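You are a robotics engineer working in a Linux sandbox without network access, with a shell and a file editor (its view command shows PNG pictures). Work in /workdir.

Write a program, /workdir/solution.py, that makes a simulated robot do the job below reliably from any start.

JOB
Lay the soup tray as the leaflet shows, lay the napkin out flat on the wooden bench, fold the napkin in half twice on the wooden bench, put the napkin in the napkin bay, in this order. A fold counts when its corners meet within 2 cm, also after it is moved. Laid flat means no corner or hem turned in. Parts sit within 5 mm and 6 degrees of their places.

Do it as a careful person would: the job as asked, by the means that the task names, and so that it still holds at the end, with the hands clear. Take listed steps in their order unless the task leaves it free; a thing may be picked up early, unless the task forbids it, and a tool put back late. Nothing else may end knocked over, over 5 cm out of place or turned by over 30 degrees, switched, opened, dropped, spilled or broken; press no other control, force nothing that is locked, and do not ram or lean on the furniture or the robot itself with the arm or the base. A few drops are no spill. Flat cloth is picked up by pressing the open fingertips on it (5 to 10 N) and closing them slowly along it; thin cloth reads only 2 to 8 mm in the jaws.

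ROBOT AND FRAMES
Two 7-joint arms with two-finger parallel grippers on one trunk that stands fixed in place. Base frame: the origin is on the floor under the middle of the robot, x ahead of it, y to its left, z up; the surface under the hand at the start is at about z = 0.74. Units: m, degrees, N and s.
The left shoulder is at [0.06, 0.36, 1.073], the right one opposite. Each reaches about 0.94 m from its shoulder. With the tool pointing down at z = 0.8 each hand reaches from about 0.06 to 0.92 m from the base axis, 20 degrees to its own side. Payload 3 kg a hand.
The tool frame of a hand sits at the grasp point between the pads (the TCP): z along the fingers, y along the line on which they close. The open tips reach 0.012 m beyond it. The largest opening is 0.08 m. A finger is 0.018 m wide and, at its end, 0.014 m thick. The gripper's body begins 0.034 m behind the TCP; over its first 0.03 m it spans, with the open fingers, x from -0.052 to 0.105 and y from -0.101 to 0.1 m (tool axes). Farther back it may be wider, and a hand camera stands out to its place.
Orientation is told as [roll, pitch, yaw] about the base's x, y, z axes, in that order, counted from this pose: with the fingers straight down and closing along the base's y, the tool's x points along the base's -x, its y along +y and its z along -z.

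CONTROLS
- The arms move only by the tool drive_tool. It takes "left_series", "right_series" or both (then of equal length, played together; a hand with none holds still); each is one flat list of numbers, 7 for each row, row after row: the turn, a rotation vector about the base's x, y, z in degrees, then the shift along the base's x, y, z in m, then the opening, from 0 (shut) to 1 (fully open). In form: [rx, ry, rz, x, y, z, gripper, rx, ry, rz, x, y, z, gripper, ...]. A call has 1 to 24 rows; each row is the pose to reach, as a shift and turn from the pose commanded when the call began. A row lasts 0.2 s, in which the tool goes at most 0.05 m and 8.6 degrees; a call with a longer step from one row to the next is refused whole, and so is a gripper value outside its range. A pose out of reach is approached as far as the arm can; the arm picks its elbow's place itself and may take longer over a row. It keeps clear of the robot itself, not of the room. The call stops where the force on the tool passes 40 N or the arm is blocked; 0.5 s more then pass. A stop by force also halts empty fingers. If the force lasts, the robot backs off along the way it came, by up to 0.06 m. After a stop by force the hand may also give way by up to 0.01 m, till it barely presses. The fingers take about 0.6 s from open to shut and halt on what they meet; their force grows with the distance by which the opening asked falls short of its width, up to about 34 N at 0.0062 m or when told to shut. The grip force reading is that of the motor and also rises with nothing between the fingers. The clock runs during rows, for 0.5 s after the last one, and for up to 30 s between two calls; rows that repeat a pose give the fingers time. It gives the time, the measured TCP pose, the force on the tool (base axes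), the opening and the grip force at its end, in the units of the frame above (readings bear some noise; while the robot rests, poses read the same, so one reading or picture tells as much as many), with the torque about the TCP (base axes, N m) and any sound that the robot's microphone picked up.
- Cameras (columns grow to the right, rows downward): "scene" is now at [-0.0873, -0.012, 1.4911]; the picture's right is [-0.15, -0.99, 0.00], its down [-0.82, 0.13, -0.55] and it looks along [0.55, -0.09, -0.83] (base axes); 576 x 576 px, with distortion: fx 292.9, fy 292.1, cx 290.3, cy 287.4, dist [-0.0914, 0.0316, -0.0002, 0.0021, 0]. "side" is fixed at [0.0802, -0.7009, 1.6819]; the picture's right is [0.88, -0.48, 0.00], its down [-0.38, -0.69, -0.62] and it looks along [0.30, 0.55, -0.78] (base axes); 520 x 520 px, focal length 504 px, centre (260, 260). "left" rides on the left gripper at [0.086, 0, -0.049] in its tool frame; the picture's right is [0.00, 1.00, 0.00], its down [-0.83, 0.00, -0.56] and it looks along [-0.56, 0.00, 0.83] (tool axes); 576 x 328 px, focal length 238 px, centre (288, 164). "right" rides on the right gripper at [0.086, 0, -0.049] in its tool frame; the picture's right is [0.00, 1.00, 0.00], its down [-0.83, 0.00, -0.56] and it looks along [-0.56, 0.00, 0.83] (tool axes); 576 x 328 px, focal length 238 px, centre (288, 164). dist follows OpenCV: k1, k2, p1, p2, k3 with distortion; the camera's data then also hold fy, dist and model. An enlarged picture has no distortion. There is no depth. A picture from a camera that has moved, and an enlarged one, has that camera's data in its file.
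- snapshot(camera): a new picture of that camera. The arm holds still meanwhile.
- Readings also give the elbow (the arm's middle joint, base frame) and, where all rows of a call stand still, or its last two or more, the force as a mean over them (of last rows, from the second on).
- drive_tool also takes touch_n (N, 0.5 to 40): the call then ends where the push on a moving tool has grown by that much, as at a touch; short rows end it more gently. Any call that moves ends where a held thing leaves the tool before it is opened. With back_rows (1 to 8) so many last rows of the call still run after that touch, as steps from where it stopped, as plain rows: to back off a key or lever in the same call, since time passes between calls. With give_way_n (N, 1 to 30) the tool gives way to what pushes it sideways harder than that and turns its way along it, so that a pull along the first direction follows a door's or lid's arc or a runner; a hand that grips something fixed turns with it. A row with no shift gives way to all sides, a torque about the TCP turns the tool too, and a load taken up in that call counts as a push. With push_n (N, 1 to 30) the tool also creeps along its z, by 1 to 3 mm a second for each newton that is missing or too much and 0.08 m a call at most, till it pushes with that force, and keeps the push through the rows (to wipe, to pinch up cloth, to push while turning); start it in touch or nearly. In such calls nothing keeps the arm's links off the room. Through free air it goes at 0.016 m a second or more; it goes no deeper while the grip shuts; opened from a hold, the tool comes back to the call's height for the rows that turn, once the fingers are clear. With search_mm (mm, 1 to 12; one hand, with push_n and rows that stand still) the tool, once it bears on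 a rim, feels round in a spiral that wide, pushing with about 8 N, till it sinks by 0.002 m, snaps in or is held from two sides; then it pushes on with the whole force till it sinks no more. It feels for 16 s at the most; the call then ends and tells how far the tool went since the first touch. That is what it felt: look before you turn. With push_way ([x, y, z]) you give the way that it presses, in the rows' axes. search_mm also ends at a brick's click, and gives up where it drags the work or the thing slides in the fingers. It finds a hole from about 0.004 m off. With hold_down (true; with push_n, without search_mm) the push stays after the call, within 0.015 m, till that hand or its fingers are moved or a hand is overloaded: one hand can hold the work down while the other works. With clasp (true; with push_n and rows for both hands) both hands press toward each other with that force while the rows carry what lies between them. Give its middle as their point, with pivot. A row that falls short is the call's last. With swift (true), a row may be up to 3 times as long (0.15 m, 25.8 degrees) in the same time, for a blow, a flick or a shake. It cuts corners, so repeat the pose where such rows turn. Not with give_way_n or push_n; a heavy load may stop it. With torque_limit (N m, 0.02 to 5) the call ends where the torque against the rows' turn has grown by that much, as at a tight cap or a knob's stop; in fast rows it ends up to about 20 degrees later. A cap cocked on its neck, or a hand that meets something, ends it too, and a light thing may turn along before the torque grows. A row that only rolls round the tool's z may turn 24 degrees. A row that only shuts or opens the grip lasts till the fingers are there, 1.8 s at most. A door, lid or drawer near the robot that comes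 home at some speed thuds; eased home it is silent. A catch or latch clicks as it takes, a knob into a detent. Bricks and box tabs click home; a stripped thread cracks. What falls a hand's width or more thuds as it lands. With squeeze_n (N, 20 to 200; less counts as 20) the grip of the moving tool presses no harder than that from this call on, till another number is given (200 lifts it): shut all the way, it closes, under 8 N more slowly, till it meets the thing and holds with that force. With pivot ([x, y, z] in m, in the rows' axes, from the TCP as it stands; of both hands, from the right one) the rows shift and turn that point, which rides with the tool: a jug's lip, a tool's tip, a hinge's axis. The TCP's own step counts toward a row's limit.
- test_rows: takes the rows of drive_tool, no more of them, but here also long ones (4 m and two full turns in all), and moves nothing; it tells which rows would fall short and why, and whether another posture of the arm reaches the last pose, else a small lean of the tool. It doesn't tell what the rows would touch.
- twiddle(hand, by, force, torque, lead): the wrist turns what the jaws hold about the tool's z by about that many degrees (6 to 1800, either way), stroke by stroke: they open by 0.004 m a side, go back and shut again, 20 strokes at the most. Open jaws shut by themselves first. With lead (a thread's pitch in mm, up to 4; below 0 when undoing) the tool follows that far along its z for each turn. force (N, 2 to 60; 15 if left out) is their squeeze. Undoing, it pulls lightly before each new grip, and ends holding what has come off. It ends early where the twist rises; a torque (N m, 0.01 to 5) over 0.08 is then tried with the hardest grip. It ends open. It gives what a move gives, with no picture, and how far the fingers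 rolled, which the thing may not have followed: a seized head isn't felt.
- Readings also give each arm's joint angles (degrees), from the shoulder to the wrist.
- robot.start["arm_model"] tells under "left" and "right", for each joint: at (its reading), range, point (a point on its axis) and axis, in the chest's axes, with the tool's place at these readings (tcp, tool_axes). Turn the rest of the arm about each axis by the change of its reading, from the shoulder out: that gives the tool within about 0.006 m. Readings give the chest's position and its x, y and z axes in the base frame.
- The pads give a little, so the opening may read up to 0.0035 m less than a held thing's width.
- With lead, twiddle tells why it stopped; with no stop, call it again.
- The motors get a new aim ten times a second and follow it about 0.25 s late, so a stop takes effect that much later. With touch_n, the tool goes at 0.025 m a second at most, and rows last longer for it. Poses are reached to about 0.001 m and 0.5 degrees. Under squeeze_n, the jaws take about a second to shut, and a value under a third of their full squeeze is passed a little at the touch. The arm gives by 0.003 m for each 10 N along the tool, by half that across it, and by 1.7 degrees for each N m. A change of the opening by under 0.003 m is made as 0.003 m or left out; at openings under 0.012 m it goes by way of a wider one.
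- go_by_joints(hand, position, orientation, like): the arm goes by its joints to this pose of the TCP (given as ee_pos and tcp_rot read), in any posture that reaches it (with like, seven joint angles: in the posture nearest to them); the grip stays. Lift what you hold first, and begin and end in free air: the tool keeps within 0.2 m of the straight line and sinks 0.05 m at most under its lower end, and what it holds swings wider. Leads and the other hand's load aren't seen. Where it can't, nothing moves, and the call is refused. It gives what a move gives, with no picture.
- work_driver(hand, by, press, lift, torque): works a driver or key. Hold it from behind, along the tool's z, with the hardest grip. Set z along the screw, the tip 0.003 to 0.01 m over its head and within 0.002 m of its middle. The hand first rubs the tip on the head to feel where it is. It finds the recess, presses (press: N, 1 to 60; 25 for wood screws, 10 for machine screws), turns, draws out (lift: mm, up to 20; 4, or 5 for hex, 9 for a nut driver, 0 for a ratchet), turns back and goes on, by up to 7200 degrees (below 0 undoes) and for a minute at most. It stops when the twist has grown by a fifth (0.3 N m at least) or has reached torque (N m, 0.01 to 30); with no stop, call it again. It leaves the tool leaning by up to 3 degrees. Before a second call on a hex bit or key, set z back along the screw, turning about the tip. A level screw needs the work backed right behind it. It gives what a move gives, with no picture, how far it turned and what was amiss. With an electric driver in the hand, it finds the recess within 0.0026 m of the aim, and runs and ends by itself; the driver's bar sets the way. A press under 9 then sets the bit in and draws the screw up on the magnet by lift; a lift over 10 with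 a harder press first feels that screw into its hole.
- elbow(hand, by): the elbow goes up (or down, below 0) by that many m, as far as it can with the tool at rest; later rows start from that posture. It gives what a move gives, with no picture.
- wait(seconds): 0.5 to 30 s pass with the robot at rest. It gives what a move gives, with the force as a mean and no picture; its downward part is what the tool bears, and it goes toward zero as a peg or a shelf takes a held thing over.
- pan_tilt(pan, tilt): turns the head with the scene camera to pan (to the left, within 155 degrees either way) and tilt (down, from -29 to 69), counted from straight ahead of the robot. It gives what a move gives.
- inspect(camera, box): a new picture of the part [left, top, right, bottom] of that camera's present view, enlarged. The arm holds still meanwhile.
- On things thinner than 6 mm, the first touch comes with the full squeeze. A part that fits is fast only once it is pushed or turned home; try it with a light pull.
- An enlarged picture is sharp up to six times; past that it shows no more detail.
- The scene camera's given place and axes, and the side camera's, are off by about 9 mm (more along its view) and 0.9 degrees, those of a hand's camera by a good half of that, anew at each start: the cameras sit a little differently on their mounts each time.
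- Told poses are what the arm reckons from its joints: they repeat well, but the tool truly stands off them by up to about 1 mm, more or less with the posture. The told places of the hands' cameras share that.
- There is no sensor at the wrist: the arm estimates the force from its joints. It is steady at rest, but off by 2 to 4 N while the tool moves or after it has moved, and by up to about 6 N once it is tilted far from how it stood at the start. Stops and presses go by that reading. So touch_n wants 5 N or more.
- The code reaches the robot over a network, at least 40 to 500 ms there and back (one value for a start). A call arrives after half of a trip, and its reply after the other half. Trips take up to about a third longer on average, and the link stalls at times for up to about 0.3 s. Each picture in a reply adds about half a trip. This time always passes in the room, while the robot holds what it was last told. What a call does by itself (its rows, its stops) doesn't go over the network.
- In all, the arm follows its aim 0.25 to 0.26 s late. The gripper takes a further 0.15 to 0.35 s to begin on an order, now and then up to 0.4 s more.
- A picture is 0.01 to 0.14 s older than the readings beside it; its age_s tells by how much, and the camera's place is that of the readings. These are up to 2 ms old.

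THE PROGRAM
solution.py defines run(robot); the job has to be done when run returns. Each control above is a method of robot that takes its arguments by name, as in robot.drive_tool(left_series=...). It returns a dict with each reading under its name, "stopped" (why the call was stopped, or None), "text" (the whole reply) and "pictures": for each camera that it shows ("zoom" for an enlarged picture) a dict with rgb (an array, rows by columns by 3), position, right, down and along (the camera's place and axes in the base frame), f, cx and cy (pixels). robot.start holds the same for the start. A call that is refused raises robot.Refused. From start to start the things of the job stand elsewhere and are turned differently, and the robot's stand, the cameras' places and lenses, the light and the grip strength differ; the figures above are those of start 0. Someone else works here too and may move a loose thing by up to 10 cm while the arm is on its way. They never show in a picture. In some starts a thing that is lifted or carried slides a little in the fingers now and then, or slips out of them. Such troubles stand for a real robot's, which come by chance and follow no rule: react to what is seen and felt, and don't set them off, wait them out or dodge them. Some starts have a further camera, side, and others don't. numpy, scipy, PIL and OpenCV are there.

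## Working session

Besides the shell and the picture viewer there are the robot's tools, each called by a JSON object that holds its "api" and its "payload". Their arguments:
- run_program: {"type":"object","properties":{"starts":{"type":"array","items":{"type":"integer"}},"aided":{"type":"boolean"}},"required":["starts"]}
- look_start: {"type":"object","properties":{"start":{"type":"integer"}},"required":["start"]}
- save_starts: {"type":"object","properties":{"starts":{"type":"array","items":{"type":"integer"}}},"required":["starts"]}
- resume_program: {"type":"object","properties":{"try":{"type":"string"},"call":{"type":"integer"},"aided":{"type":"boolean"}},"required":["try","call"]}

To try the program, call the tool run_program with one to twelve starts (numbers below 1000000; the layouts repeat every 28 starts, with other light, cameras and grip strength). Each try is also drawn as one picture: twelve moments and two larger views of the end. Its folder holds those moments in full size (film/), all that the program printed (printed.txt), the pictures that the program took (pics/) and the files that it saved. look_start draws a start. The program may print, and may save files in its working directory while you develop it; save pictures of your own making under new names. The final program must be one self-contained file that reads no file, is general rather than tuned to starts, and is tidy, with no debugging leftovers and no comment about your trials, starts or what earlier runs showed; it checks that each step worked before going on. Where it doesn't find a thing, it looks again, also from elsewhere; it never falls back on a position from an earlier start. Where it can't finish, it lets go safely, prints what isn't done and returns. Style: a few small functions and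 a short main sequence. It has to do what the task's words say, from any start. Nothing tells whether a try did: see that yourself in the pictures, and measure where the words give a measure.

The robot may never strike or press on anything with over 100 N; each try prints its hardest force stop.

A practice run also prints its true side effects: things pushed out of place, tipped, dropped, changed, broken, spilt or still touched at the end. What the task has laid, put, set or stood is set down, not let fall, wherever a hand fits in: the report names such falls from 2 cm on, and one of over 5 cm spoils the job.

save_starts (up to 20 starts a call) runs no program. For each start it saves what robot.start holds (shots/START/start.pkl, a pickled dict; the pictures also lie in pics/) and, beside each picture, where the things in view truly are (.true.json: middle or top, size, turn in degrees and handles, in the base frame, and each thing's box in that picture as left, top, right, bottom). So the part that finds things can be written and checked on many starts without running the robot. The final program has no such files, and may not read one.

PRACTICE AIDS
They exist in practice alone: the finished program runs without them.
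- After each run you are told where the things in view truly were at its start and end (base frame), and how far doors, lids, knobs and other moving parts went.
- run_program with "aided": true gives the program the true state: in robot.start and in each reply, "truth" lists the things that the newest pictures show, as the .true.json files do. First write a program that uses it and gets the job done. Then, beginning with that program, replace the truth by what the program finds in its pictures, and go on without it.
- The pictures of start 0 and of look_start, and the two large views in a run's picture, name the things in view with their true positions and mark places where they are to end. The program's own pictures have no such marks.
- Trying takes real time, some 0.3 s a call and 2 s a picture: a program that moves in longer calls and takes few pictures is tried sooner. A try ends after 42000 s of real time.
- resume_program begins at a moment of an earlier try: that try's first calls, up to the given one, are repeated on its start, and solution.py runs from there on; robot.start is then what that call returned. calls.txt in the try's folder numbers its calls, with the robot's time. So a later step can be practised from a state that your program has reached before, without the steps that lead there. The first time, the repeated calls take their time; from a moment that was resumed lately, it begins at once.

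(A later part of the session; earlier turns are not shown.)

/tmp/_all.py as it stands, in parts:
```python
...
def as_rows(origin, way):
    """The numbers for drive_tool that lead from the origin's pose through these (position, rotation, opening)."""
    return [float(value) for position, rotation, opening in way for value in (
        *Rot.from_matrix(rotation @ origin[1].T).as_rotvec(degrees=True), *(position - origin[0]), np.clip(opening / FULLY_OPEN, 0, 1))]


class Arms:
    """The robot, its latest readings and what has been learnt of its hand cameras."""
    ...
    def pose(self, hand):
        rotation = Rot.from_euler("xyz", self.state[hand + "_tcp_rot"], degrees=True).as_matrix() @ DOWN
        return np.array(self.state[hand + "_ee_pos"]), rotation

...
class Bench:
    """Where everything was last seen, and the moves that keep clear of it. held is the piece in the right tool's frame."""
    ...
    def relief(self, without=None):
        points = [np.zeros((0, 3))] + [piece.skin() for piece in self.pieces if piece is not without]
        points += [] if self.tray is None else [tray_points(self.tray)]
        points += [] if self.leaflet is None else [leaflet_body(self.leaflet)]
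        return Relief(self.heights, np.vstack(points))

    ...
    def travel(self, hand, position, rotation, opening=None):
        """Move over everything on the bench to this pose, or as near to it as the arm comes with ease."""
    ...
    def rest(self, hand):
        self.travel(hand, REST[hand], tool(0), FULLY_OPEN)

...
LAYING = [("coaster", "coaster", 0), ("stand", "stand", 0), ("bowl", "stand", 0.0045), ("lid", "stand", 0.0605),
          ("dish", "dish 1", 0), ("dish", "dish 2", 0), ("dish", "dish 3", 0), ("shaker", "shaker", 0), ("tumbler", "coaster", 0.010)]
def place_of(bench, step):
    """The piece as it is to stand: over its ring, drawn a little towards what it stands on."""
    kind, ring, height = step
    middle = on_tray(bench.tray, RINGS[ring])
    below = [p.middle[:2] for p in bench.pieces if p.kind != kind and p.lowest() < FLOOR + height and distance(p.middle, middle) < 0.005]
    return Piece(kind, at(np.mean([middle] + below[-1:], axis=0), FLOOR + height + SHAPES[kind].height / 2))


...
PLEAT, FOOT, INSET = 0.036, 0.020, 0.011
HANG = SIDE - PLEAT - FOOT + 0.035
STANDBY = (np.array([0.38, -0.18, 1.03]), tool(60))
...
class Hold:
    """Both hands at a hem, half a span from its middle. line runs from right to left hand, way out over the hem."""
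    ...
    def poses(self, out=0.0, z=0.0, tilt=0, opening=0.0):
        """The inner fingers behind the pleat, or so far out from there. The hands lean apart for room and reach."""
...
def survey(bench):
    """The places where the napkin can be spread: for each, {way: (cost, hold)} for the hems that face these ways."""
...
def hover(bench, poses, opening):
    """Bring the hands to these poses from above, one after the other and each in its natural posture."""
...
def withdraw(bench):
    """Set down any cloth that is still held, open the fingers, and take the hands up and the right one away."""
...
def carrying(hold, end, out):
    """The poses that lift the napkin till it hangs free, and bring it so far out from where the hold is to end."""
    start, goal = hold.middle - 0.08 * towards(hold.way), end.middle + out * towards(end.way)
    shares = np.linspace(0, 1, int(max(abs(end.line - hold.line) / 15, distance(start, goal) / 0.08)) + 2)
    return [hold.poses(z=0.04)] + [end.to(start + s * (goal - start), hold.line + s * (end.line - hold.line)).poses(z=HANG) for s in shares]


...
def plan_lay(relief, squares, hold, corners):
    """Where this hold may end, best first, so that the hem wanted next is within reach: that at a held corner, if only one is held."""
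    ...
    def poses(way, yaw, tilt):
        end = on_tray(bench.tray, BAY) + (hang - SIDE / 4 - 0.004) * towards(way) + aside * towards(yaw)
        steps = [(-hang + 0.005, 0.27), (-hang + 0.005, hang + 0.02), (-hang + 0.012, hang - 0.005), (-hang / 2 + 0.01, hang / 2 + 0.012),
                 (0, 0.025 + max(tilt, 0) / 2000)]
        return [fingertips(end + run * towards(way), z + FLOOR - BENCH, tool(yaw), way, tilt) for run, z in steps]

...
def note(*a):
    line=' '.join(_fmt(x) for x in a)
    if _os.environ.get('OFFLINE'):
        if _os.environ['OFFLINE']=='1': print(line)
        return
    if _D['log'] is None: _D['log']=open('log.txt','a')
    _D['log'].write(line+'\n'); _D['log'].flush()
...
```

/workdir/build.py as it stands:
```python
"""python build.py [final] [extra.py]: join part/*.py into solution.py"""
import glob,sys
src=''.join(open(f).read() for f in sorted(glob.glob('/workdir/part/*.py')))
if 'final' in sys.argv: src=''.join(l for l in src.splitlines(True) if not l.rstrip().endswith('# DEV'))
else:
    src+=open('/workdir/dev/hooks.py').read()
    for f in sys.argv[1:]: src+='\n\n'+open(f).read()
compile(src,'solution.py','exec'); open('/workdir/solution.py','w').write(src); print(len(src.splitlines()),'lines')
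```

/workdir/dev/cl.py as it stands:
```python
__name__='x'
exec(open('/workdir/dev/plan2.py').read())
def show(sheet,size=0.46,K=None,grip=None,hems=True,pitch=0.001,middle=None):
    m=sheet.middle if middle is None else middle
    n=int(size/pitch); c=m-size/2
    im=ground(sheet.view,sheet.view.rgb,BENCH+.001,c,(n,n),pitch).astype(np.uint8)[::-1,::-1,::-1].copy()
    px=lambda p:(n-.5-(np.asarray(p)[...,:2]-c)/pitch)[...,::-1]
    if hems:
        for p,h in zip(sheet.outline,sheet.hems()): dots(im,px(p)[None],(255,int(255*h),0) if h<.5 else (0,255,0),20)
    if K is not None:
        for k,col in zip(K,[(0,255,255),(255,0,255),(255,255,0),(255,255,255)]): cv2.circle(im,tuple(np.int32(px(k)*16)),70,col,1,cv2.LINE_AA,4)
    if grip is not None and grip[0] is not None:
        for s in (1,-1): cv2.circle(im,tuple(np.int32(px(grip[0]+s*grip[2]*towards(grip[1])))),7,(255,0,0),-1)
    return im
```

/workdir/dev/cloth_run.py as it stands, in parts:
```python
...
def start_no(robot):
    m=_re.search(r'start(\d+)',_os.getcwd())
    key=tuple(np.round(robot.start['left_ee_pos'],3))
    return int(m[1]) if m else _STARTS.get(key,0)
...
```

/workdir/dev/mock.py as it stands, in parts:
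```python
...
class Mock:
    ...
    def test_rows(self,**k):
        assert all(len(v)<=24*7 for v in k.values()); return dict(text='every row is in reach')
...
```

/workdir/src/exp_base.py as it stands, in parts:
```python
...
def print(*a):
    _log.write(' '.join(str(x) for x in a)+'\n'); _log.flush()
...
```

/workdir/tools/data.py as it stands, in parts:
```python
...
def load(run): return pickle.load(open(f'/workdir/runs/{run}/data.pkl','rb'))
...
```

```bash
cd /workdir; grep -B1 -h "stopped in row.*force\|stopped.* N" runs/068_start*/log.txt | grep -v "^--" | sed -e 's/the commanded pose is now the measured one//' | cut -c1-290 | head -40
```

```text
  go t=513.9 r=2377  {'push_n': 7} (l [0.3231 -0.1762 0.7737] [-0.3 0.1 -64] err 1.9 [-1.5 1.5 6.4] 0.0396 0)
  go t=515.2 r=2386 stopped in row 3 (left hand): the force on the tool passed its limit at 40 N (the readings are from after the stop);  {'push_n': 7} (l [0.3232 -0.1762 0.7745] [-0.5 0.1 -64.1] err 0.8 [-0.4 -0.3 1] 0.0306 0.1)
  go t=456.3 r=2077  {'push_n': 7} (l [0.4419 0.4327 0.7536] [-0.7 -3 -89.9] err 6.1 [-5.5 -1.3 28] 0.0015 28) (r [0.4415 0.2405 0.7569] [0.6 -3.5 90] err 3.3 [1.3 -1.6 5.7] 0.0022 28.1)
  go t=456.9 r=2085 stopped in row 1 (left hand): the force on the tool passed its limit at 49 N (the readings are from after the stop);  {'push_n': 7} (l [0.4418 0.4327 0.7537] [-0.7 -3 -89.9] err 0.1 [-2.3 0.6 10.1] 0.0015 28.2) (r [0.4415 0.2405 0.7574] [0.6 -3.6 90] err 0.5 [0.7 -0.4 0
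  go t=458.1 r=2101 stopped in row 4 (left hand): the force on the tool passed its limit at 75 N (the readings are from after the stop);  {'push_n': 16} (l [0.4423 0.4333 0.7534] [-0.6 -2.8 -89.9] err 0.8 [-3.9 -1.5 24] 0.0015 28.1) (r [0.4426 0.2424 0.7569] [0.4 -3.9 89.9] err 2.3 [-0.5 -
  go t=205.4 r=705  {'push_n': 7} (l [0.448 0.3435 0.7551] [0.1 -13.4 -84.7] err 1.1 [-0.7 0.3 9.2] 0.0358 0) (r [0.4588 0.2315 0.757] [0 -13.4 95.1] err 2.3 [-3.5 -0.1 5.8] 0.0354 0)
  go t=206.9 r=717 stopped in row 3 (left hand): the force on the tool passed its limit at 66 N (the readings are from after the stop);  {'push_n': 7} (l [0.4479 0.3442 0.7557] [0 -13.3 -84.7] err 0.9 [0.4 0.1 0.8] 0.0358 0) (r [0.4591 0.2323 0.7574] [-0.2 -13.4 95.1] err 0.9 [-2.4 -0.8 1.
  go t=208.0 r=726 stopped in row 3 (left hand): the force on the tool passed its limit at 57 N (the readings are from after the stop);  {'push_n': 7} (l [0.4499 0.3444 0.7553] [0 -13.2 -84.6] err 12 [-0.1 0.2 2.4] 0.0258 0.1) (r [0.4623 0.2331 0.757] [-0.7 -13.5 95.1] err 10.8 [-0.7 -1.2 
  go t=335.6 r=1362  {'push_n': 7} (l [0.4693 0.4517 0.7536] [0.3 0 -90.2] err 5.3 [-8.3 -3.1 38.2] 0.002 28.3) (r [0.4686 0.2228 0.7541] [0 -0.1 90.1] err 4.6 [-1.6 0.2 5.7] 0.0017 41.9)
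  go t=336.3 r=1369 stopped in row 1 (left hand): the force on the tool passed its limit at 47 N (the readings are from after the stop);  {'push_n': 7} (l [0.4693 0.4518 0.7537] [0.2 0 -90.1] err 0.1 [-0.2 0 5.1] 0.0017 28.4) (r [0.4686 0.2229 0.7546] [0.1 0.1 90.1] err 0.5 [-1.6 -0.1 0] 0
  go t=189.0 r=706  {'push_n': 7} (l [0.4421 0.3814 0.7555] [-0.7 -12.3 -89.8] err 0.7 [0.5 -1.5 0.3] 0.0018 27.3) (r [0.4424 0.2586 0.7562] [0.5 -12 90.1] err 0.7 [-1.9 -1.3 6.4] 0.0017 23.2)
  go t=190.3 r=716 stopped in row 2 (left hand): the force on the tool passed its limit at 57 N (the readings are from after the stop);  {'push_n': 16} (l [0.4423 0.3815 0.7552] [-0.7 -12.3 -89.8] err 0.4 [-3.1 -3.6 0.1] 0.0018 27.8) (r [0.4425 0.2585 0.7565] [0.4 -12 90.1] err 0.3 [-1.3 0
  go t=361.6 r=1483  {'push_n': 7} (l [0.3966 0.4354 0.7539] [0 -0.2 -105.2] err 0.2 [-1.8 -1.1 11.9] 0.0361 0) (r [0.3261 0.1754 0.7539] [0 -0.4 74.8] err 0.2 [-0.3 0.6 4.8] 0.0355 0)
  go t=363.0 r=1495 stopped in row 3 (left hand): the force on the tool passed its limit at 50 N (the readings are from after the stop);  {'push_n': 7} (l [0.397 0.4344 0.7545] [0 -0.1 -105.2] err 13.4 [0.2 -1.1 0.6] 0.0271 0.1) (r [0.3277 0.1757 0.7541] [0 -0.3 74.8] err 12.6 [-1.2 0.7 -1
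  go t=212.9 r=916  {'push_n': 7} (l [0.3752 0.3327 0.7545] [-0.2 -3.6 -87.9] err 1.3 [1.5 0.7 7.3] 0.0356 0.1) (r [0.3819 0.1468 0.754] [0.1 -3.9 92.1] err 0 [-2.1 -4.6 12.3] 0.0356 0.2)
  go t=213.8 r=923 stopped in row 2 (left hand): the force on the tool passed its limit at 52 N (the readings are from after the stop);  {'push_n': 7} (l [0.3757 0.3323 0.7545] [-0.5 -3.6 -87.9] err 13.5 [-1 0.8 2.1] 0.0257 0.1) (r [0.3817 0.1464 0.7542] [0.2 -4 92.2] err 14.2 [-2 -1.2 -1.
```

```bash
cd /workdir; python dev/sheets.py 225 068_start11 068_start15 && echo ok
```

```text
ok
```

View /workdir/view/a.png

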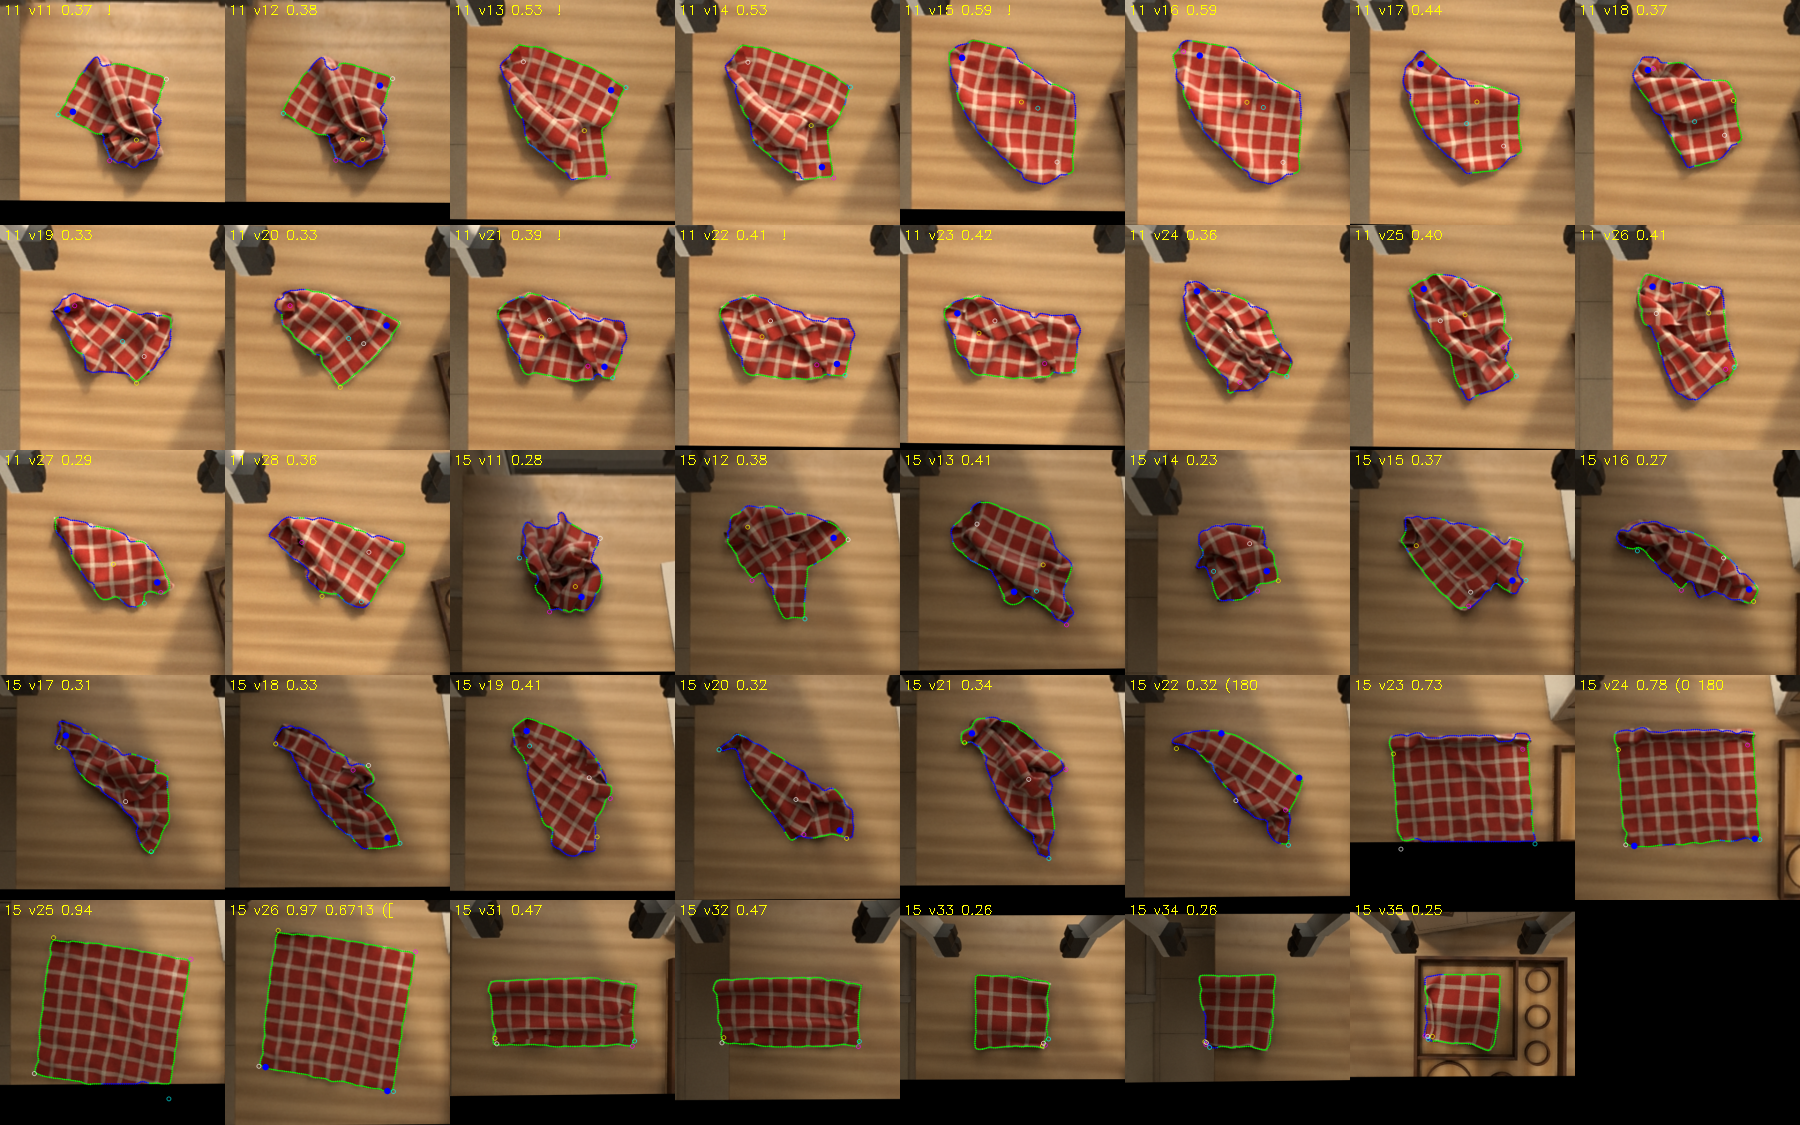

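```bash
cd /workdir; grep -h -A1 "touch_n" runs/05[0-3]_start*/log.txt | cut -c1-330 | head -12; cat > dev/t19.py <<'EOF'
import re,glob,sys,numpy as np
rows=[]
for f in glob.glob('runs/06[0-8]_start*/log.txt'):
    for l in open(f):
        if 'push_n' in l:
            for m in re.finditer(r'\((l|r) \[(.*?)\] \[(.*?)\] err \S+ \[(.*?)\] (\S+) (\S+)\)',l):
                p=np.array(m[2].split(),float); F=np.array(m[4].split(),float)
                if p[2]>0.758: continue
                r=np.hypot(p[0]-.06,p[1]-(.36 if m[1]=='l' else -.36))
                rows.append((r,F[2],('(left' if m[1]=='l' else '(right') in l and 'passed its limit' in l,"'push_n': 7" in l))
R=np.array(rows,float); R=R[R[:,3]==1]
for lo in np.arange(.3,.9,.04):
    Q=R[(R[:,0]>=lo)&(R[:,0]<lo+.04)]
    if len(Q): print('%.2f n %d stops %d mean %.1f sd %.1f max %.1f'%(lo,len(Q),Q[:,2].sum(),Q[:,1].mean(),Q[:,1].std(),Q[:,1].max()))
EOF
python dev/t19.py; cat dev/exp/e61.py | head -50; cat dev/t16.py | head -30
```

```text
0.30 n 10 stops 1 mean 4.5 sd 2.9 max 9.2
0.34 n 17 stops 1 mean 8.4 sd 10.6 max 33.5
0.38 n 40 stops 4 mean 7.1 sd 8.5 max 38.2
0.42 n 48 stops 0 mean 5.8 sd 3.4 max 18.7
0.46 n 37 stops 0 mean 6.4 sd 2.2 max 9.5
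0.50 n 46 stops 0 mean 6.2 sd 2.0 max 9.6
0.54 n 88 stops 0 mean 6.0 sd 2.3 max 9.8
0.58 n 102 stops 0 mean 6.1 sd 2.4 max 12.3
0.62 n 86 stops 0 mean 6.2 sd 1.8 max 10.1
0.66 n 97 stops 0 mean 6.1 sd 1.6 max 8.5
0.70 n 77 stops 0 mean 6.0 sd 1.9 max 8.6
0.74 n 61 stops 0 mean 5.8 sd 2.3 max 9.5
0.78 n 46 stops 0 mean 5.6 sd 2.1 max 8.7
0.82 n 42 stops 0 mean 5.8 sd 2.0 max 9.3
def rows_to(arms,seq):
    out={}
    for h in HANDS:
        p0,R0=arms.pose(h)
        out[h+'_series']=[float(v) for poses in seq for v in (*Rot.from_matrix(poses[h][1]@R0.T).as_rotvec(degrees=True),*(poses[h][0]-p0),0.0)]
    return out
def pair(mid,line,half):
    return Hold(np.array(mid)+(PLEAT+FOOT)*towards(line+90),line,1,half)
def run(robot):
    arms=Arms(robot); res=[]
    line=(-10,10,30,50,70,90,110,130,150,170)[start_no(robot)]
    arms.go({'right':(np.array([0.40,-0.2,1.05]),tool(min(line,120)))})
    H=pair((0.5,0.08),line,0.14).poses(z=0.25)
    note('ok',arms.repose('left',*H['left']),arms.repose('right',*H['right']))
    for half in (0.06,0.085,0.11,0.14):
      for x in np.arange(0.32,0.75,0.06):
        for y in np.arange(0.14,0.55,0.06):
            h=pair((x,y),line,half); hi,lo=h.poses(z=0.28),h.poses(z=0.008)
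            if min(max(stretch(k,*P[k]) for k in HANDS) for P in (hi,lo))>1.3: continue
            mid=pair(((x+0.5)/2,(y+0.08)/2),line,half).poses(z=0.25)
            a=robot.test_rows(**rows_to(arms,[mid,hi]))['text']
            b=robot.test_rows(**rows_to(arms,[mid,h.poses(z=0.12),lo]))['text']
            res.append((line,half,x,y,a,b))
        _pickle.dump(res,open('res.pkl','wb'))
import pickle,glob,re,numpy as np
R={}
for f in glob.glob('/workdir/runs/061_start*/res.pkl'):
    for line,half,x,y,a,b in pickle.load(open(f,'rb')): R[line,half,round(x,2),round(y,2)]=(a,b)
def code(t):
    if t.startswith('every'): return '.'
    h='right hand' in t.split('would')[0]
    c='A' if 'other arm' in t else 'S' if 'stretched' in t else 'B' if 'body' in t else 'J'
    return c if h else c.lower()
if __name__=='__main__':
  xs=np.arange(0.32,0.75,0.06).round(2); ys=np.arange(0.14,0.55,0.06).round(2)
  for half in (0.06,0.085,0.11,0.14):
    print('half',half,' (rows y=.14...5; cols x=.32...74; hi|lo)')
    lines=(-10,10,30,50,70,90,110,130,150,170)
    print('     '+''.join('%-19d'%l for l in lines))
    for y in ys:
        print('%.2f '%y+''.join('|'.join(''.join(code(R[l,half,x,y][k]) if (l,half,x,y) in R else '#' for x in xs) for k in (0,1))+'  ' for l in lines))
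```

```bash
cd /workdir; python dev/t16.py; grep -l touch_n runs/*/log.txt | tail -3; grep -n "touch_n" part/*.py | cut -c1-200
```

```text
half 0.06  (rows y=.14...5; cols x=.32...74; hi|lo)
     -10                10                 30                 50                 70                 90                 110                130                150                170                
0.14 .....AAA|.....aaa  .......A|.......a  ........|........  ........|........  ........|........  ........|........  ........|a......S  ........|bj....SS  a......#|aa....S#  ....aaa#|aa...SA#  
0.20 ....AAAA|....aaaa  ......AA|.......a  ........|......AA  ........|........  ........|........  ........|.......S  ........|a......S  .......#|b.....S#  a......#|a....SS#  ....aa##|aaa.SS##  
0.26 ....AAAA|...aaaAa  ........|.......a  ......A.|.....AAS  ........|.......S  ........|.......S  ........|.......S  .......#|a.....S#  .......#|bb...SS#  ......##|ab..SS##  aa...###|aAaSS###  
0.32 aaA..AA#|a.aaaaa#  .......#|a.....S#  ........|......SS  ........|......SS  .......#|......S#  .......#|......S#  .......#|j....SS#  ......##|bb..SS##  .....###|ab.SS###  .a..####|aaaS####  
0.38 aA..A###|a.aSA###  A.....##|aa..SS##  ......##|.....S##  .......#|.....SS#  ......##|.....S##  ......##|.....S##  .....###|....S###  .....###|j..SS###  ....####|abSS####  a..#####|aaS#####  
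0.44 AA.#####|aaS#####  A...####|aaSS####  .....###|a..SS###  .....###|....S###  .....###|....S###  .....###|...SS###  ....####|..SS####  ...#####|.SS#####  ..######|ss######  a#######|a#######  
0.50 ########|########  A.######|aa######  A..#####|aSa#####  ...#####|ASS#####  ....####|.SSS####  ...#####|.SS#####  ...#####|SSS#####  ..######|SS######  ########|########  ########|########  
half 0.085  (rows y=.14...5; cols x=.32...74; hi|lo)
     -10                10                 30                 50                 70                 90                 110                130                150                170                
0.14 ....AAAA|....aaaa  ......AA|.......a  ........|........  ........|........  ........|........  ........|........  ........|a......S  ........|j.....SS  .......#|a.....S#  ...aaa##|aa.aaa##  
0.20 ....AAAA|....aaaa  ......AA|......aa  ........|........  ........|........  ........|........  ........|........  ........|a......S  .......#|ba....S#  ......##|aa...S##  a...aa##|aaa.Sa##  
0.26 a..AAaAA|...AaaAa  ........|.......a  ........|........  ........|........  ........|........  ........|.......S  .......#|a.....S#  .......#|ba...SS#  ......##|jb..SS##  aa...###|aAaSS###  
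0.32 a.A.AAA#|aaaaaAA#  ........|......Sa  ........|.......S  ........|.......S  ........|.......S  .......#|......S#  .......#|j....SS#  ......##|jj..SS##  .....###|bb.SS###  aa..####|aaSS####  
0.38 aA.AAA##|aaSAAa##  aA.....#|aa..SSa#  .......#|......S#  .......#|......S#  .......#|......S#  .......#|.....SS#  ......##|j...SS##  .....###|b..SS###  ....####|bbSS####  ...#####|asS#####  
0.44 AAA#####|aaa#####  AA...###|aaSSS###  ......##|aa..SS##  ......##|....SS##  ......##|....SS##  .....###|....S###  .....###|...SS###  ....####|bSSS####  ..######|ss######  a#######|a#######  
0.50 ########|########  AA.#####|aaa#####  A...####|aaSS####  ....####|a.SS####  ....####|...S####  ....####|..SS####  ...#####|.SS#####  ..######|SS######  .#######|S#######  ########|########  
half 0.11  (rows y=.14...5; cols x=.32...74; hi|lo)
     -10                10                 30                 50                 70                 90                 110                130                150                170                
0.14 ....AAAA|.....aaa  .......A|.......a  ........|.......s  ........|........  ........|........  ........|........  ........|.......S  ........|a.....SS  .......#|aa....S#  .....a##|.....S##  
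0.20 ....AAAA|A...aaaa  ......AA|.......a  ........|........  ........|........  ........|........  ........|........  ........|.......S  .......#|jj....S#  ......##|ab...S##  a....###|aaa.S###  
0.26 aa.AAAAA|a..aaaAa  ........|.......s  ........|........  ........|........  ........|........  ........|.......S  ........|a.....SS  .......#|jb...SS#  ......##|bb..SS##  a....###|baaSS###  
0.32 aaa..AA#|.aaa.AA#  A.......|A......s  ........|B......S  ........|........  ........|.......S  ........|......SS  .......#|.....SS#  ......##|jj..SS##  .....###|bb.SS###  a...####|a.SS####  
0.38 aA..AA##|.aaSAA##  aA.....#|aAa..SS#  A.......|B.....SS  ........|.......S  ........|......SS  .......#|.....SS#  ......##|j...SS##  .....###|b..SS###  ....####|bbSS####  ..######|as######  
0.44 aAAA####|aaaA####  AA...###|aaaSS###  A.....##|aaa..S##  .......#|.....SS#  ......##|.....S##  ......##|....SS##  .....###|...SS###  ....####|..SS####  ..######|sS######  a#######|a#######  
0.50 ########|########  AA.#####|aaa#####  A....###|aaSSS###  .....###|A..SS###  .....###|...SS###  .....###|...SS###  ....####|..SS####  ..######|SS######  .#######|s#######  ########|########  
half 0.14  (rows y=.14...5; cols x=.32...74; hi|lo)
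     -10                10                 30                 50                 70                 90                 110                130                150                170                
0.14 ......A#|......a#  .......#|.......#  ........|.......s  ........|........  ........|........  ........|........  ........|.......S  ........|j.....SS  .......#|a....SS#  ......##|a...SS##  
0.20 A.....A#|......a#  ........|.......s  ........|.......s  ........|........  ........|........  ........|........  ........|.......S  .......#|j.....S#  ......##|j....S##  .....###|aa..S###  
0.26 AAA....A|aB.....s  ........|B......s  ........|.......s  ........|........  ........|........  ........|........  ........|......SS  .......#|b....SS#  .....###|bb..S###  ....####|ba.S####  
0.32 AaA.....|aaA..SSa  A.......|BB.....s  ........|B......s  ........|........  ........|........  ........|.......S  .......#|......S#  ......##|a...SS##  ....####|jb.S####  ...#####|jaS#####  
0.38 AAa...##|aaaaSS##  aAA.....|aB....Sa  A.......|B......s  ........|B......S  ........|.......S  .......#|......S#  ......##|.....S##  .....###|...SS###  ...#####|aSS#####  ..######|ss######  
0.44 AAAA####|aaaA####  aAA...##|aaaSSS##  A......#|a....SS#  .......#|B.....S#  .......#|......S#  ......##|.....S##  .....###|....S###  ....####|..SS####  ..######|sS######  ########|########  
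0.50 ########|########  aaAa####|aaaa####  AA....##|aa.SSS##  ......##|a...SS##  ......##|....SS##  .....###|....S###  ....####|..SS####  ...#####|SSS#####  .#######|S#######  ########|########  
runs/042_start13/log.txt
runs/042_start15/log.txt
runs/042_start26/log.txt
part/60_laying.py:103:    arms.go({hand: (position - beyond * UP, rotation)}, step=0.002 if beyond else 0.005, touch_n=7)
part/60_laying.py:124:    arms.go({"right": (position + 0.02 * way_in, rotation, opening)}, step=0.02, touch_n=8)
part/60_laying.py:167:    arms.go({"right": (position + 0.025 * UP, rotation)}, step=0.02, hold=1, touch_n=8)
```

```bash
cd /workdir; python - <<'EOF'
import re,glob,pickle
out={}
for f in sorted(glob.glob('runs/068_start*/log.txt')):
    s=int(f.split('start')[1].split('/')[0]); H=None
    for l in open(f):
        m=re.match(r'choice \S+ \(\(\[(\S+) (\S+)\] (\S+) (\S+) (\S+)\) \((.*?)\)',l)
        if m: H=([float(m[1]),float(m[2])],float(m[3]),int(m[4]),float(m[5]),[float(x) for x in m[6].split()])
        if 'cannot lay' in l: out.setdefault(s,[]).append(H)
print(out)
B={s:pickle.load(open('runs/068_start%d/bench.pkl'%s,'rb')) for s in out}
src='''
_H=%r
_B=%r
def run(robot):
    s=start_no(robot); bench=Bench(Arms(robot)); b=_B[s]
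    bench.tray,bench.leaflet,bench.front,bench.left=np.array(b[0]),np.array(b[1]),b[2],b[3]
    for step in LAYING: bench.pieces.append(place_of(bench,step))
    squares=survey(bench); arms=bench.arms
    bench.rest("left"); bench.travel("right",*STANDBY)
    for H in _H[s][:4]:
        hold=Hold(*H[:4]); note('HOLD',str(hold))
        hover(bench,hold.poses(z=0.08,opening=PLEAT),PLEAT)
        note('J',arms.state['left_joint angles'],arms.state['right_joint angles'])
        ends=plan_lay(bench.relief(),squares,hold,H[4]); note('N',len(ends))
        for end in ends[:1]:
            goals=[hold.poses(z=0.005), *carrying(hold, end, -HANG), end.poses(-HANG / 2, 0.15), end.poses(z=0.005)]
            series = {hand + "_series": as_rows(arms.pose(hand), [(*goal[hand], 0) for goal in goals]) for hand in goals[0]}
            note('T',str(end),len(goals),robot.test_rows(**series)['text'])
        withdraw(bench)
'''%(out,{s:(list(map(float,b['tray'])),list(map(float,b['leaflet'])),float(b['front']),float(b['left'])) for s,b in B.items()})
open('dev/exp/e69.py','w').write(src)
EOF
python build.py dev/cloth_run.py dev/exp/e69.py
```

```text
{1: [([0.4843, 0.1057], 4.726, -1, 0.08345, []), ([0.4704, 0.3569], 16.75, 1, 0.0811, [0.0]), ([0.4506, 0.3511], 16.15, 1, 0.1015, [0.0])], 12: [([0.5167, 0.1571], 33.54, -1, 0.07639, [180.0])], 13: [([0.5395, 0.249], 10.51, -1, 0.1107, [0.0]), ([0.5616, 0.2484], 12.95, -1, 0.08926, [0.0])], 21: [([0.491, 0.1789], 14.51, -1, 0.09379, [180.0, 0.0]), ([0.4879, 0.4111], 35.93, 1, 0.09481, [])], 23: [([0.5315, 0.3294], 28.73, 1, 0.09204, []), ([0.5154, 0.3254], 31.19, 1, 0.07062, []), ([0.5516, 0.342], 26.2, 1, 0.07198, []), ([0.5094, 0.3176], 30.61, 1, 0.0981, []), ([0.4943, 0.3112], 31.85, 1, 0.07454, []), ([0.4723, 0.3075], 17.49, 1, 0.06927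, [180.0]), ([0.4859, 0.3281], 26.47, 1, 0.09039, [180.0])], 25: [([0.5732, 0.2192], 32.43, -1, 0.07853, [180.0, 0.0]), ([0.5574, 0.208], 31.19, -1, 0.05836, [180.0]), ([0.5526, 0.2339], 22.57, -1, 0.08486, [0.0]), ([0.4974, 0.3988], 34.79, 1, 0.09376, []), ([0.5392, 0.192], 2.589, -1, 0.08184, [0.0]), ([0.5451, 0.3577], 2.188, 1, 0.06105, [0.0])], 3: [([0.5397, 0.2024], -2.371, -1, 0.1143, [])], 6: [([0.4693, 0.1476], -1.804, -1, 0.1122, [180.0]), ([0.5082, 0.1475], -0.9605, -1, 0.1123, [])]}
1923 lines
```

{"api": "run_program", "payload": {"starts": [1,3,12,21,23,25], "aided": true}}

```text
start 1: the program ran to its end; ended at 60 s after 27 calls; force stops 0; side effects: none; picture: runs/069_start1/film.png
truly, at the start (base frame, m): soup tray middle [0.436, -0.153, 0.751], turned -178.0 degrees; straw bowl stand middle [0.281, -0.448, 0.762], turned -131.0 degrees; clay soup bowl middle [0.294, -0.688, 0.777], turned -140.0 degrees; soup bowl lid middle [0.443, -0.563, 0.771], turned -90.0 degrees; sauce dish middle [0.644, -0.555, 0.757], turned 13.0 degrees; sauce dish middle [0.577, -0.662, 0.767], turned 66.0 degrees; sauce dish middle [0.498, -0.635, 0.767], turned -90.0 degrees; cork coaster middle [0.43, -0.409, 0.754], turned 9.0 degrees; red clay tumbler middle [0.518, -0.459, 0.786], turned -90.0 degrees; salt shaker middle [0.656, -0.468, 0.769], turned -126.0 degrees; napkin middle [0.785, 0.268, 0.756], its own corners [[0.752, 0.24, 0.741], [0.739, 0.266, 0.772], [0.724, 0.328, 0.741], [0.876, 0.213, 0.741]], 28% lying open; wooden bench top [0.63, -0.2, 0.74], turned -90.0 degrees; napkin bay top [0.497, -0.105, 0.746], turned -178.0 degrees; tray leaflet middle [0.78, -0.171, 0.873], turned -90.0 degrees; table ware board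 middle [0.44, -0.545, 0.745], turned -90.0 degrees
truly, at the end (base frame, m): soup tray middle [0.436, -0.153, 0.751], turned -178.0 degrees; straw bowl stand middle [0.281, -0.448, 0.762], turned -131.0 degrees; clay soup bowl middle [0.294, -0.688, 0.777], turned -140.0 degrees; soup bowl lid middle [0.443, -0.563, 0.771], turned -90.0 degrees; sauce dish middle [0.644, -0.555, 0.757], turned 13.0 degrees; sauce dish middle [0.577, -0.662, 0.767], turned 66.0 degrees; sauce dish middle [0.498, -0.635, 0.767], turned -90.0 degrees; cork coaster middle [0.43, -0.409, 0.754], turned 9.0 degrees; red clay tumbler middle [0.518, -0.459, 0.786], turned -90.0 degrees; salt shaker middle [0.656, -0.468, 0.769], turned -126.0 degrees; napkin middle [0.785, 0.268, 0.756], its own corners [[0.752, 0.24, 0.741], [0.739, 0.266, 0.772], [0.724, 0.328, 0.741], [0.876, 0.213, 0.741]], 28% lying open; wooden bench top [0.63, -0.2, 0.74], turned -90.0 degrees; napkin bay top [0.497, -0.105, 0.746], turned -178.0 degrees; tray leaflet middle [0.78, -0.171, 0.873], turned -90.0 degrees

start 3: the program ran to its end; ended at 27 s after 13 calls; force stops 0; side effects: none; picture: runs/069_start3/film.png
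truly, at the start (base frame, m): soup tray middle [0.492, -0.069, 0.751], turned -87.0 degrees; straw bowl stand middle [0.356, -0.434, 0.762], turned 20.0 degrees; clay soup bowl middle [0.339, -0.6, 0.781], turned -91.0 degrees; soup bowl lid middle [0.493, -0.513, 0.771], turned -90.0 degrees; sauce dish middle [0.715, -0.531, 0.757], turned -73.0 degrees; sauce dish middle [0.625, -0.565, 0.767], turned -90.0 degrees; sauce dish middle [0.548, -0.585, 0.767], turned -90.0 degrees; cork coaster middle [0.484, -0.409, 0.757], turned -90.0 degrees; red clay tumbler middle [0.7, -0.407, 0.776], turned 179.0 degrees; salt shaker middle [0.556, -0.427, 0.779], turned 12.0 degrees; napkin middle [0.81, 0.344, 0.754], its own corners [[0.778, 0.307, 0.741], [0.721, 0.362, 0.741], [0.821, 0.453, 0.741], [0.91, 0.265, 0.741]], 38% lying open; wooden bench top [0.68, -0.15, 0.74], turned -90.0 degrees; napkin bay top [0.442, -0.009, 0.746], turned -87.0 degrees; table ware board middle [0.49, -0.495, 0.745], turned -90.0 degrees; tray leaflet middle [0.817, -0.114, 0.873], turned -82.0 degrees
truly, at the end (base frame, m): soup tray middle [0.492, -0.069, 0.751], turned -87.0 degrees; straw bowl stand middle [0.356, -0.434, 0.762], turned 20.0 degrees; clay soup bowl middle [0.339, -0.6, 0.781], turned -91.0 degrees; soup bowl lid middle [0.493, -0.513, 0.771], turned -90.0 degrees; sauce dish middle [0.715, -0.531, 0.757], turned -73.0 degrees; sauce dish middle [0.625, -0.565, 0.767], turned -90.0 degrees; sauce dish middle [0.548, -0.585, 0.767], turned -90.0 degrees; cork coaster middle [0.484, -0.409, 0.757], turned -90.0 degrees; red clay tumbler middle [0.7, -0.407, 0.776], turned 179.0 degrees; salt shaker middle [0.556, -0.427, 0.779], turned 12.0 degrees; napkin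 middle [0.81, 0.344, 0.754], its own corners [[0.778, 0.307, 0.741], [0.721, 0.362, 0.741], [0.821, 0.453, 0.741], [0.91, 0.265, 0.741]], 38% lying open; wooden bench top [0.68, -0.15, 0.74], turned -90.0 degrees; napkin bay top [0.442, -0.009, 0.746], turned -87.0 degrees; tray leaflet middle [0.817, -0.114, 0.873], turned -82.0 degrees; table ware board middle [0.49, -0.495, 0.745], turned -90.0 degrees

start 12: the program ran to its end; ended at 22 s after 9 calls; force stops 0; side effects: none; picture: runs/069_start12/film.png
truly, at the start (base frame, m): soup tray middle [0.433, -0.073, 0.751], turned 5.0 degrees; straw bowl stand middle [0.305, -0.374, 0.762], turned 52.0 degrees; clay soup bowl middle [0.305, -0.55, 0.781], turned 17.0 degrees; soup bowl lid middle [0.443, -0.463, 0.771], turned -90.0 degrees; sauce dish middle [0.602, -0.441, 0.767], turned 36.0 degrees; sauce dish middle [0.547, -0.539, 0.767], turned 5.0 degrees; sauce dish middle [0.464, -0.589, 0.757], turned 120.0 degrees; cork coaster middle [0.425, -0.344, 0.757], turned 43.0 degrees; red clay tumbler middle [0.518, -0.359, 0.786], turned -90.0 degrees; salt shaker middle [0.646, -0.365, 0.756], turned 85.0 degrees; napkin middle [0.852, 0.368, 0.756], its own corners [[0.838, 0.331, 0.741], [0.773, 0.366, 0.748], [0.772, 0.421, 0.743], [0.939, 0.353, 0.741]], 27% lying open; wooden bench top [0.63, -0.1, 0.74], turned -90.0 degrees; napkin bay top [0.375, -0.125, 0.746], turned 5.0 degrees; tray leaflet middle [0.768, -0.049, 0.873], turned -81.0 degrees; table ware board middle [0.44, -0.445, 0.745], turned -90.0 degrees
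truly, at the end (base frame, m): soup tray middle [0.433, -0.073, 0.751], turned 5.0 degrees; straw bowl stand middle [0.305, -0.374, 0.762], turned 52.0 degrees; clay soup bowl middle [0.305, -0.55, 0.781], turned 17.0 degrees; soup bowl lid middle [0.443, -0.463, 0.771], turned -90.0 degrees; sauce dish middle [0.602, -0.441, 0.767], turned 36.0 degrees; sauce dish middle [0.547, -0.539, 0.767], turned 5.0 degrees; sauce dish middle [0.464, -0.589, 0.757], turned 120.0 degrees; cork coaster middle [0.425, -0.344, 0.757], turned 43.0 degrees; red clay tumbler middle [0.518, -0.359, 0.786], turned -90.0 degrees; salt shaker middle [0.646, -0.365, 0.756], turned 85.0 degrees; napkin middle [0.852, 0.368, 0.756], its own corners [[0.838, 0.331, 0.741], [0.773, 0.366, 0.748], [0.772, 0.421, 0.743], [0.939, 0.353, 0.741]], 27% lying open; wooden bench top [0.63, -0.1, 0.74], turned -90.0 degrees; napkin bay top [0.375, -0.125, 0.746], turned 5.0 degrees; tray leaflet middle [0.768, -0.049, 0.873], turned -81.0 degrees; table ware board middle [0.44, -0.445, 0.745], turned -90.0 degrees

start 21: the program ran to its end; ended at 40 s after 17 calls; force stops 0; side effects: none; picture: runs/069_start21/film.png
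truly, at the start (base frame, m): soup tray middle [0.446, -0.054, 0.751], turned 100.0 degrees; straw bowl stand middle [0.318, -0.383, 0.762], turned -88.0 degrees; clay soup bowl middle [0.327, -0.511, 0.781], turned -88.0 degrees; soup bowl lid middle [0.436, -0.462, 0.771], turned -88.0 degrees; sauce dish middle [0.654, -0.365, 0.757], turned -71.0 degrees; sauce dish middle [0.57, -0.509, 0.767], turned -88.0 degrees; sauce dish middle [0.458, -0.588, 0.757], turned 119.0 degrees; cork coaster middle [0.423, -0.359, 0.757], turned -88.0 degrees; red clay tumbler middle [0.507, -0.356, 0.786], turned -88.0 degrees; salt shaker middle [0.572, -0.349, 0.779], turned -88.0 degrees; napkin middle [0.81, 0.37, 0.757], its own corners [[0.773, 0.35, 0.741], [0.748, 0.422, 0.741], [0.787, 0.449, 0.743], [0.862, 0.271, 0.741]], 29% lying open; wooden bench top [0.63, -0.1, 0.74], turned -90.0 degrees; napkin bay top [0.503, -0.107, 0.746], turned 100.0 degrees; tray leaflet middle [0.783, -0.066, 0.873], turned -100.0 degrees; table ware board middle [0.433, -0.444, 0.745], turned -88.0 degrees
truly, at the end (base frame, m): soup tray middle [0.446, -0.054, 0.751], turned 100.0 degrees; straw bowl stand middle [0.318, -0.383, 0.762], turned -88.0 degrees; clay soup bowl middle [0.327, -0.511, 0.781], turned -88.0 degrees; soup bowl lid middle [0.436, -0.462, 0.771], turned -88.0 degrees; sauce dish middle [0.654, -0.365, 0.757], turned -71.0 degrees; sauce dish middle [0.57, -0.509, 0.767], turned -88.0 degrees; sauce dish middle [0.458, -0.588, 0.757], turned 119.0 degrees; cork coaster middle [0.423, -0.359, 0.757], turned -88.0 degrees; red clay tumbler middle [0.507, -0.356, 0.786], turned -88.0 degrees; salt shaker middle [0.572, -0.349, 0.779], turned -88.0 degrees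; napkin middle [0.81, 0.37, 0.757], its own corners [[0.773, 0.35, 0.741], [0.748, 0.422, 0.741], [0.787, 0.449, 0.743], [0.862, 0.271, 0.741]], 29% lying open; wooden bench top [0.63, -0.1, 0.74], turned -90.0 degrees; napkin bay top [0.503, -0.107, 0.746], turned 100.0 degrees; table ware board middle [0.433, -0.444, 0.745], turned -88.0 degrees

start 23: the program ran to its end; ended at 66 s after 30 calls; force stops 0; side effects: none; picture: runs/069_start23/film.png
truly, at the start (base frame, m): soup tray middle [0.482, -0.157, 0.751], turned 105.0 degrees; straw bowl stand middle [0.378, -0.429, 0.762], turned -90.0 degrees; clay soup bowl middle [0.337, -0.583, 0.781], turned 19.0 degrees; soup bowl lid middle [0.493, -0.513, 0.771], turned -90.0 degrees; sauce dish middle [0.703, -0.463, 0.757], turned 74.0 degrees; sauce dish middle [0.61, -0.639, 0.757], turned 112.0 degrees; sauce dish middle [0.515, -0.63, 0.762], turned -37.0 degrees; cork coaster middle [0.484, -0.409, 0.757], turned -90.0 degrees; red clay tumbler middle [0.698, -0.551, 0.776], turned 100.0 degrees; salt shaker middle [0.633, -0.405, 0.779], turned -90.0 degrees; napkin middle [0.831, 0.359, 0.756], its own corners [[0.792, 0.322, 0.741], [0.745, 0.39, 0.748], [0.867, 0.434, 0.746], [0.898, 0.257, 0.741]], 36% lying open; wooden bench top [0.68, -0.15, 0.74], turned -90.0 degrees; napkin bay top [0.543, -0.205, 0.746], turned 105.0 degrees; tray leaflet middle [0.835, -0.19, 0.873], turned -102.0 degrees; table ware board middle [0.49, -0.495, 0.745], turned -90.0 degrees
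truly, at the end (base frame, m): soup tray middle [0.482, -0.157, 0.751], turned 105.0 degrees; straw bowl stand middle [0.378, -0.429, 0.762], turned -90.0 degrees; clay soup bowl middle [0.337, -0.583, 0.781], turned 19.0 degrees; soup bowl lid middle [0.493, -0.513, 0.771], turned -90.0 degrees; sauce dish middle [0.703, -0.463, 0.757], turned 74.0 degrees; sauce dish middle [0.61, -0.639, 0.757], turned 112.0 degrees; sauce dish middle [0.515, -0.63, 0.762], turned -37.0 degrees; cork coaster middle [0.484, -0.409, 0.757], turned -90.0 degrees; red clay tumbler middle [0.698, -0.551, 0.776], turned 100.0 degrees; salt shaker middle [0.633, -0.405, 0.779], turned -90.0 degrees; napkin middle [0.831, 0.359, 0.756], its own corners [[0.792, 0.322, 0.741], [0.745, 0.39, 0.748], [0.867, 0.434, 0.746], [0.898, 0.257, 0.741]], 36% lying open; wooden bench top [0.68, -0.15, 0.74], turned -90.0 degrees; napkin bay top [0.543, -0.205, 0.746], turned 105.0 degrees; table ware board middle [0.49, -0.495, 0.745], turned -90.0 degrees

start 25: the program ran to its end; ended at 58 s after 30 calls; force stops 0; side effects: none; picture: runs/069_start25/film.png
truly, at the start (base frame, m): soup tray middle [0.504, -0.088, 0.751], turned 95.0 degrees; straw bowl stand middle [0.378, -0.387, 0.762], turned -87.0 degrees; clay soup bowl middle [0.353, -0.53, 0.781], turned 116.0 degrees; soup bowl lid middle [0.492, -0.51, 0.771], turned -92.0 degrees; sauce dish middle [0.637, -0.489, 0.767], turned 69.0 degrees; sauce dish middle [0.622, -0.566, 0.767], turned -92.0 degrees; sauce dish middle [0.545, -0.583, 0.767], turned -92.0 degrees; cork coaster middle [0.486, -0.406, 0.757], turned -92.0 degrees; red clay tumbler middle [0.593, -0.38, 0.786], turned -164.0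 degrees; salt shaker middle [0.716, -0.45, 0.769], turned -102.0 degrees; napkin middle [0.826, 0.347, 0.756], its own corners [[0.795, 0.313, 0.741], [0.743, 0.365, 0.751], [0.843, 0.463, 0.741], [0.904, 0.255, 0.741]], 35% lying open; wooden bench top [0.68, -0.15, 0.74], turned -90.0 degrees; napkin bay top [0.556, -0.146, 0.746], turned 95.0 degrees; table ware board middle [0.49, -0.492, 0.745], turned -92.0 degrees; tray leaflet middle [0.835, -0.103, 0.873], turned -82.0 degrees
truly, at the end (base frame, m): soup tray middle [0.504, -0.088, 0.751], turned 95.0 degrees; straw bowl stand middle [0.378, -0.387, 0.762], turned -87.0 degrees; clay soup bowl middle [0.353, -0.53, 0.781], turned 116.0 degrees; soup bowl lid middle [0.492, -0.51, 0.771], turned -92.0 degrees; sauce dish middle [0.637, -0.489, 0.767], turned 69.0 degrees; sauce dish middle [0.622, -0.566, 0.767], turned -92.0 degrees; sauce dish middle [0.545, -0.583, 0.767], turned -92.0 degrees; cork coaster middle [0.486, -0.406, 0.757], turned -92.0 degrees; red clay tumbler middle [0.593, -0.38, 0.786], turned -164.0 degrees; salt shaker middle [0.716, -0.45, 0.769], turned -102.0 degrees; napkin middle [0.826, 0.347, 0.756], its own corners [[0.795, 0.313, 0.741], [0.743, 0.365, 0.751], [0.843, 0.463, 0.741], [0.904, 0.255, 0.741]], 35% lying open; wooden bench top [0.68, -0.15, 0.74], turned -90.0 degrees; napkin bay top [0.556, -0.146, 0.746], turned 95.0 degrees; table ware board middle [0.49, -0.492, 0.745], turned -92.0 degrees
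```

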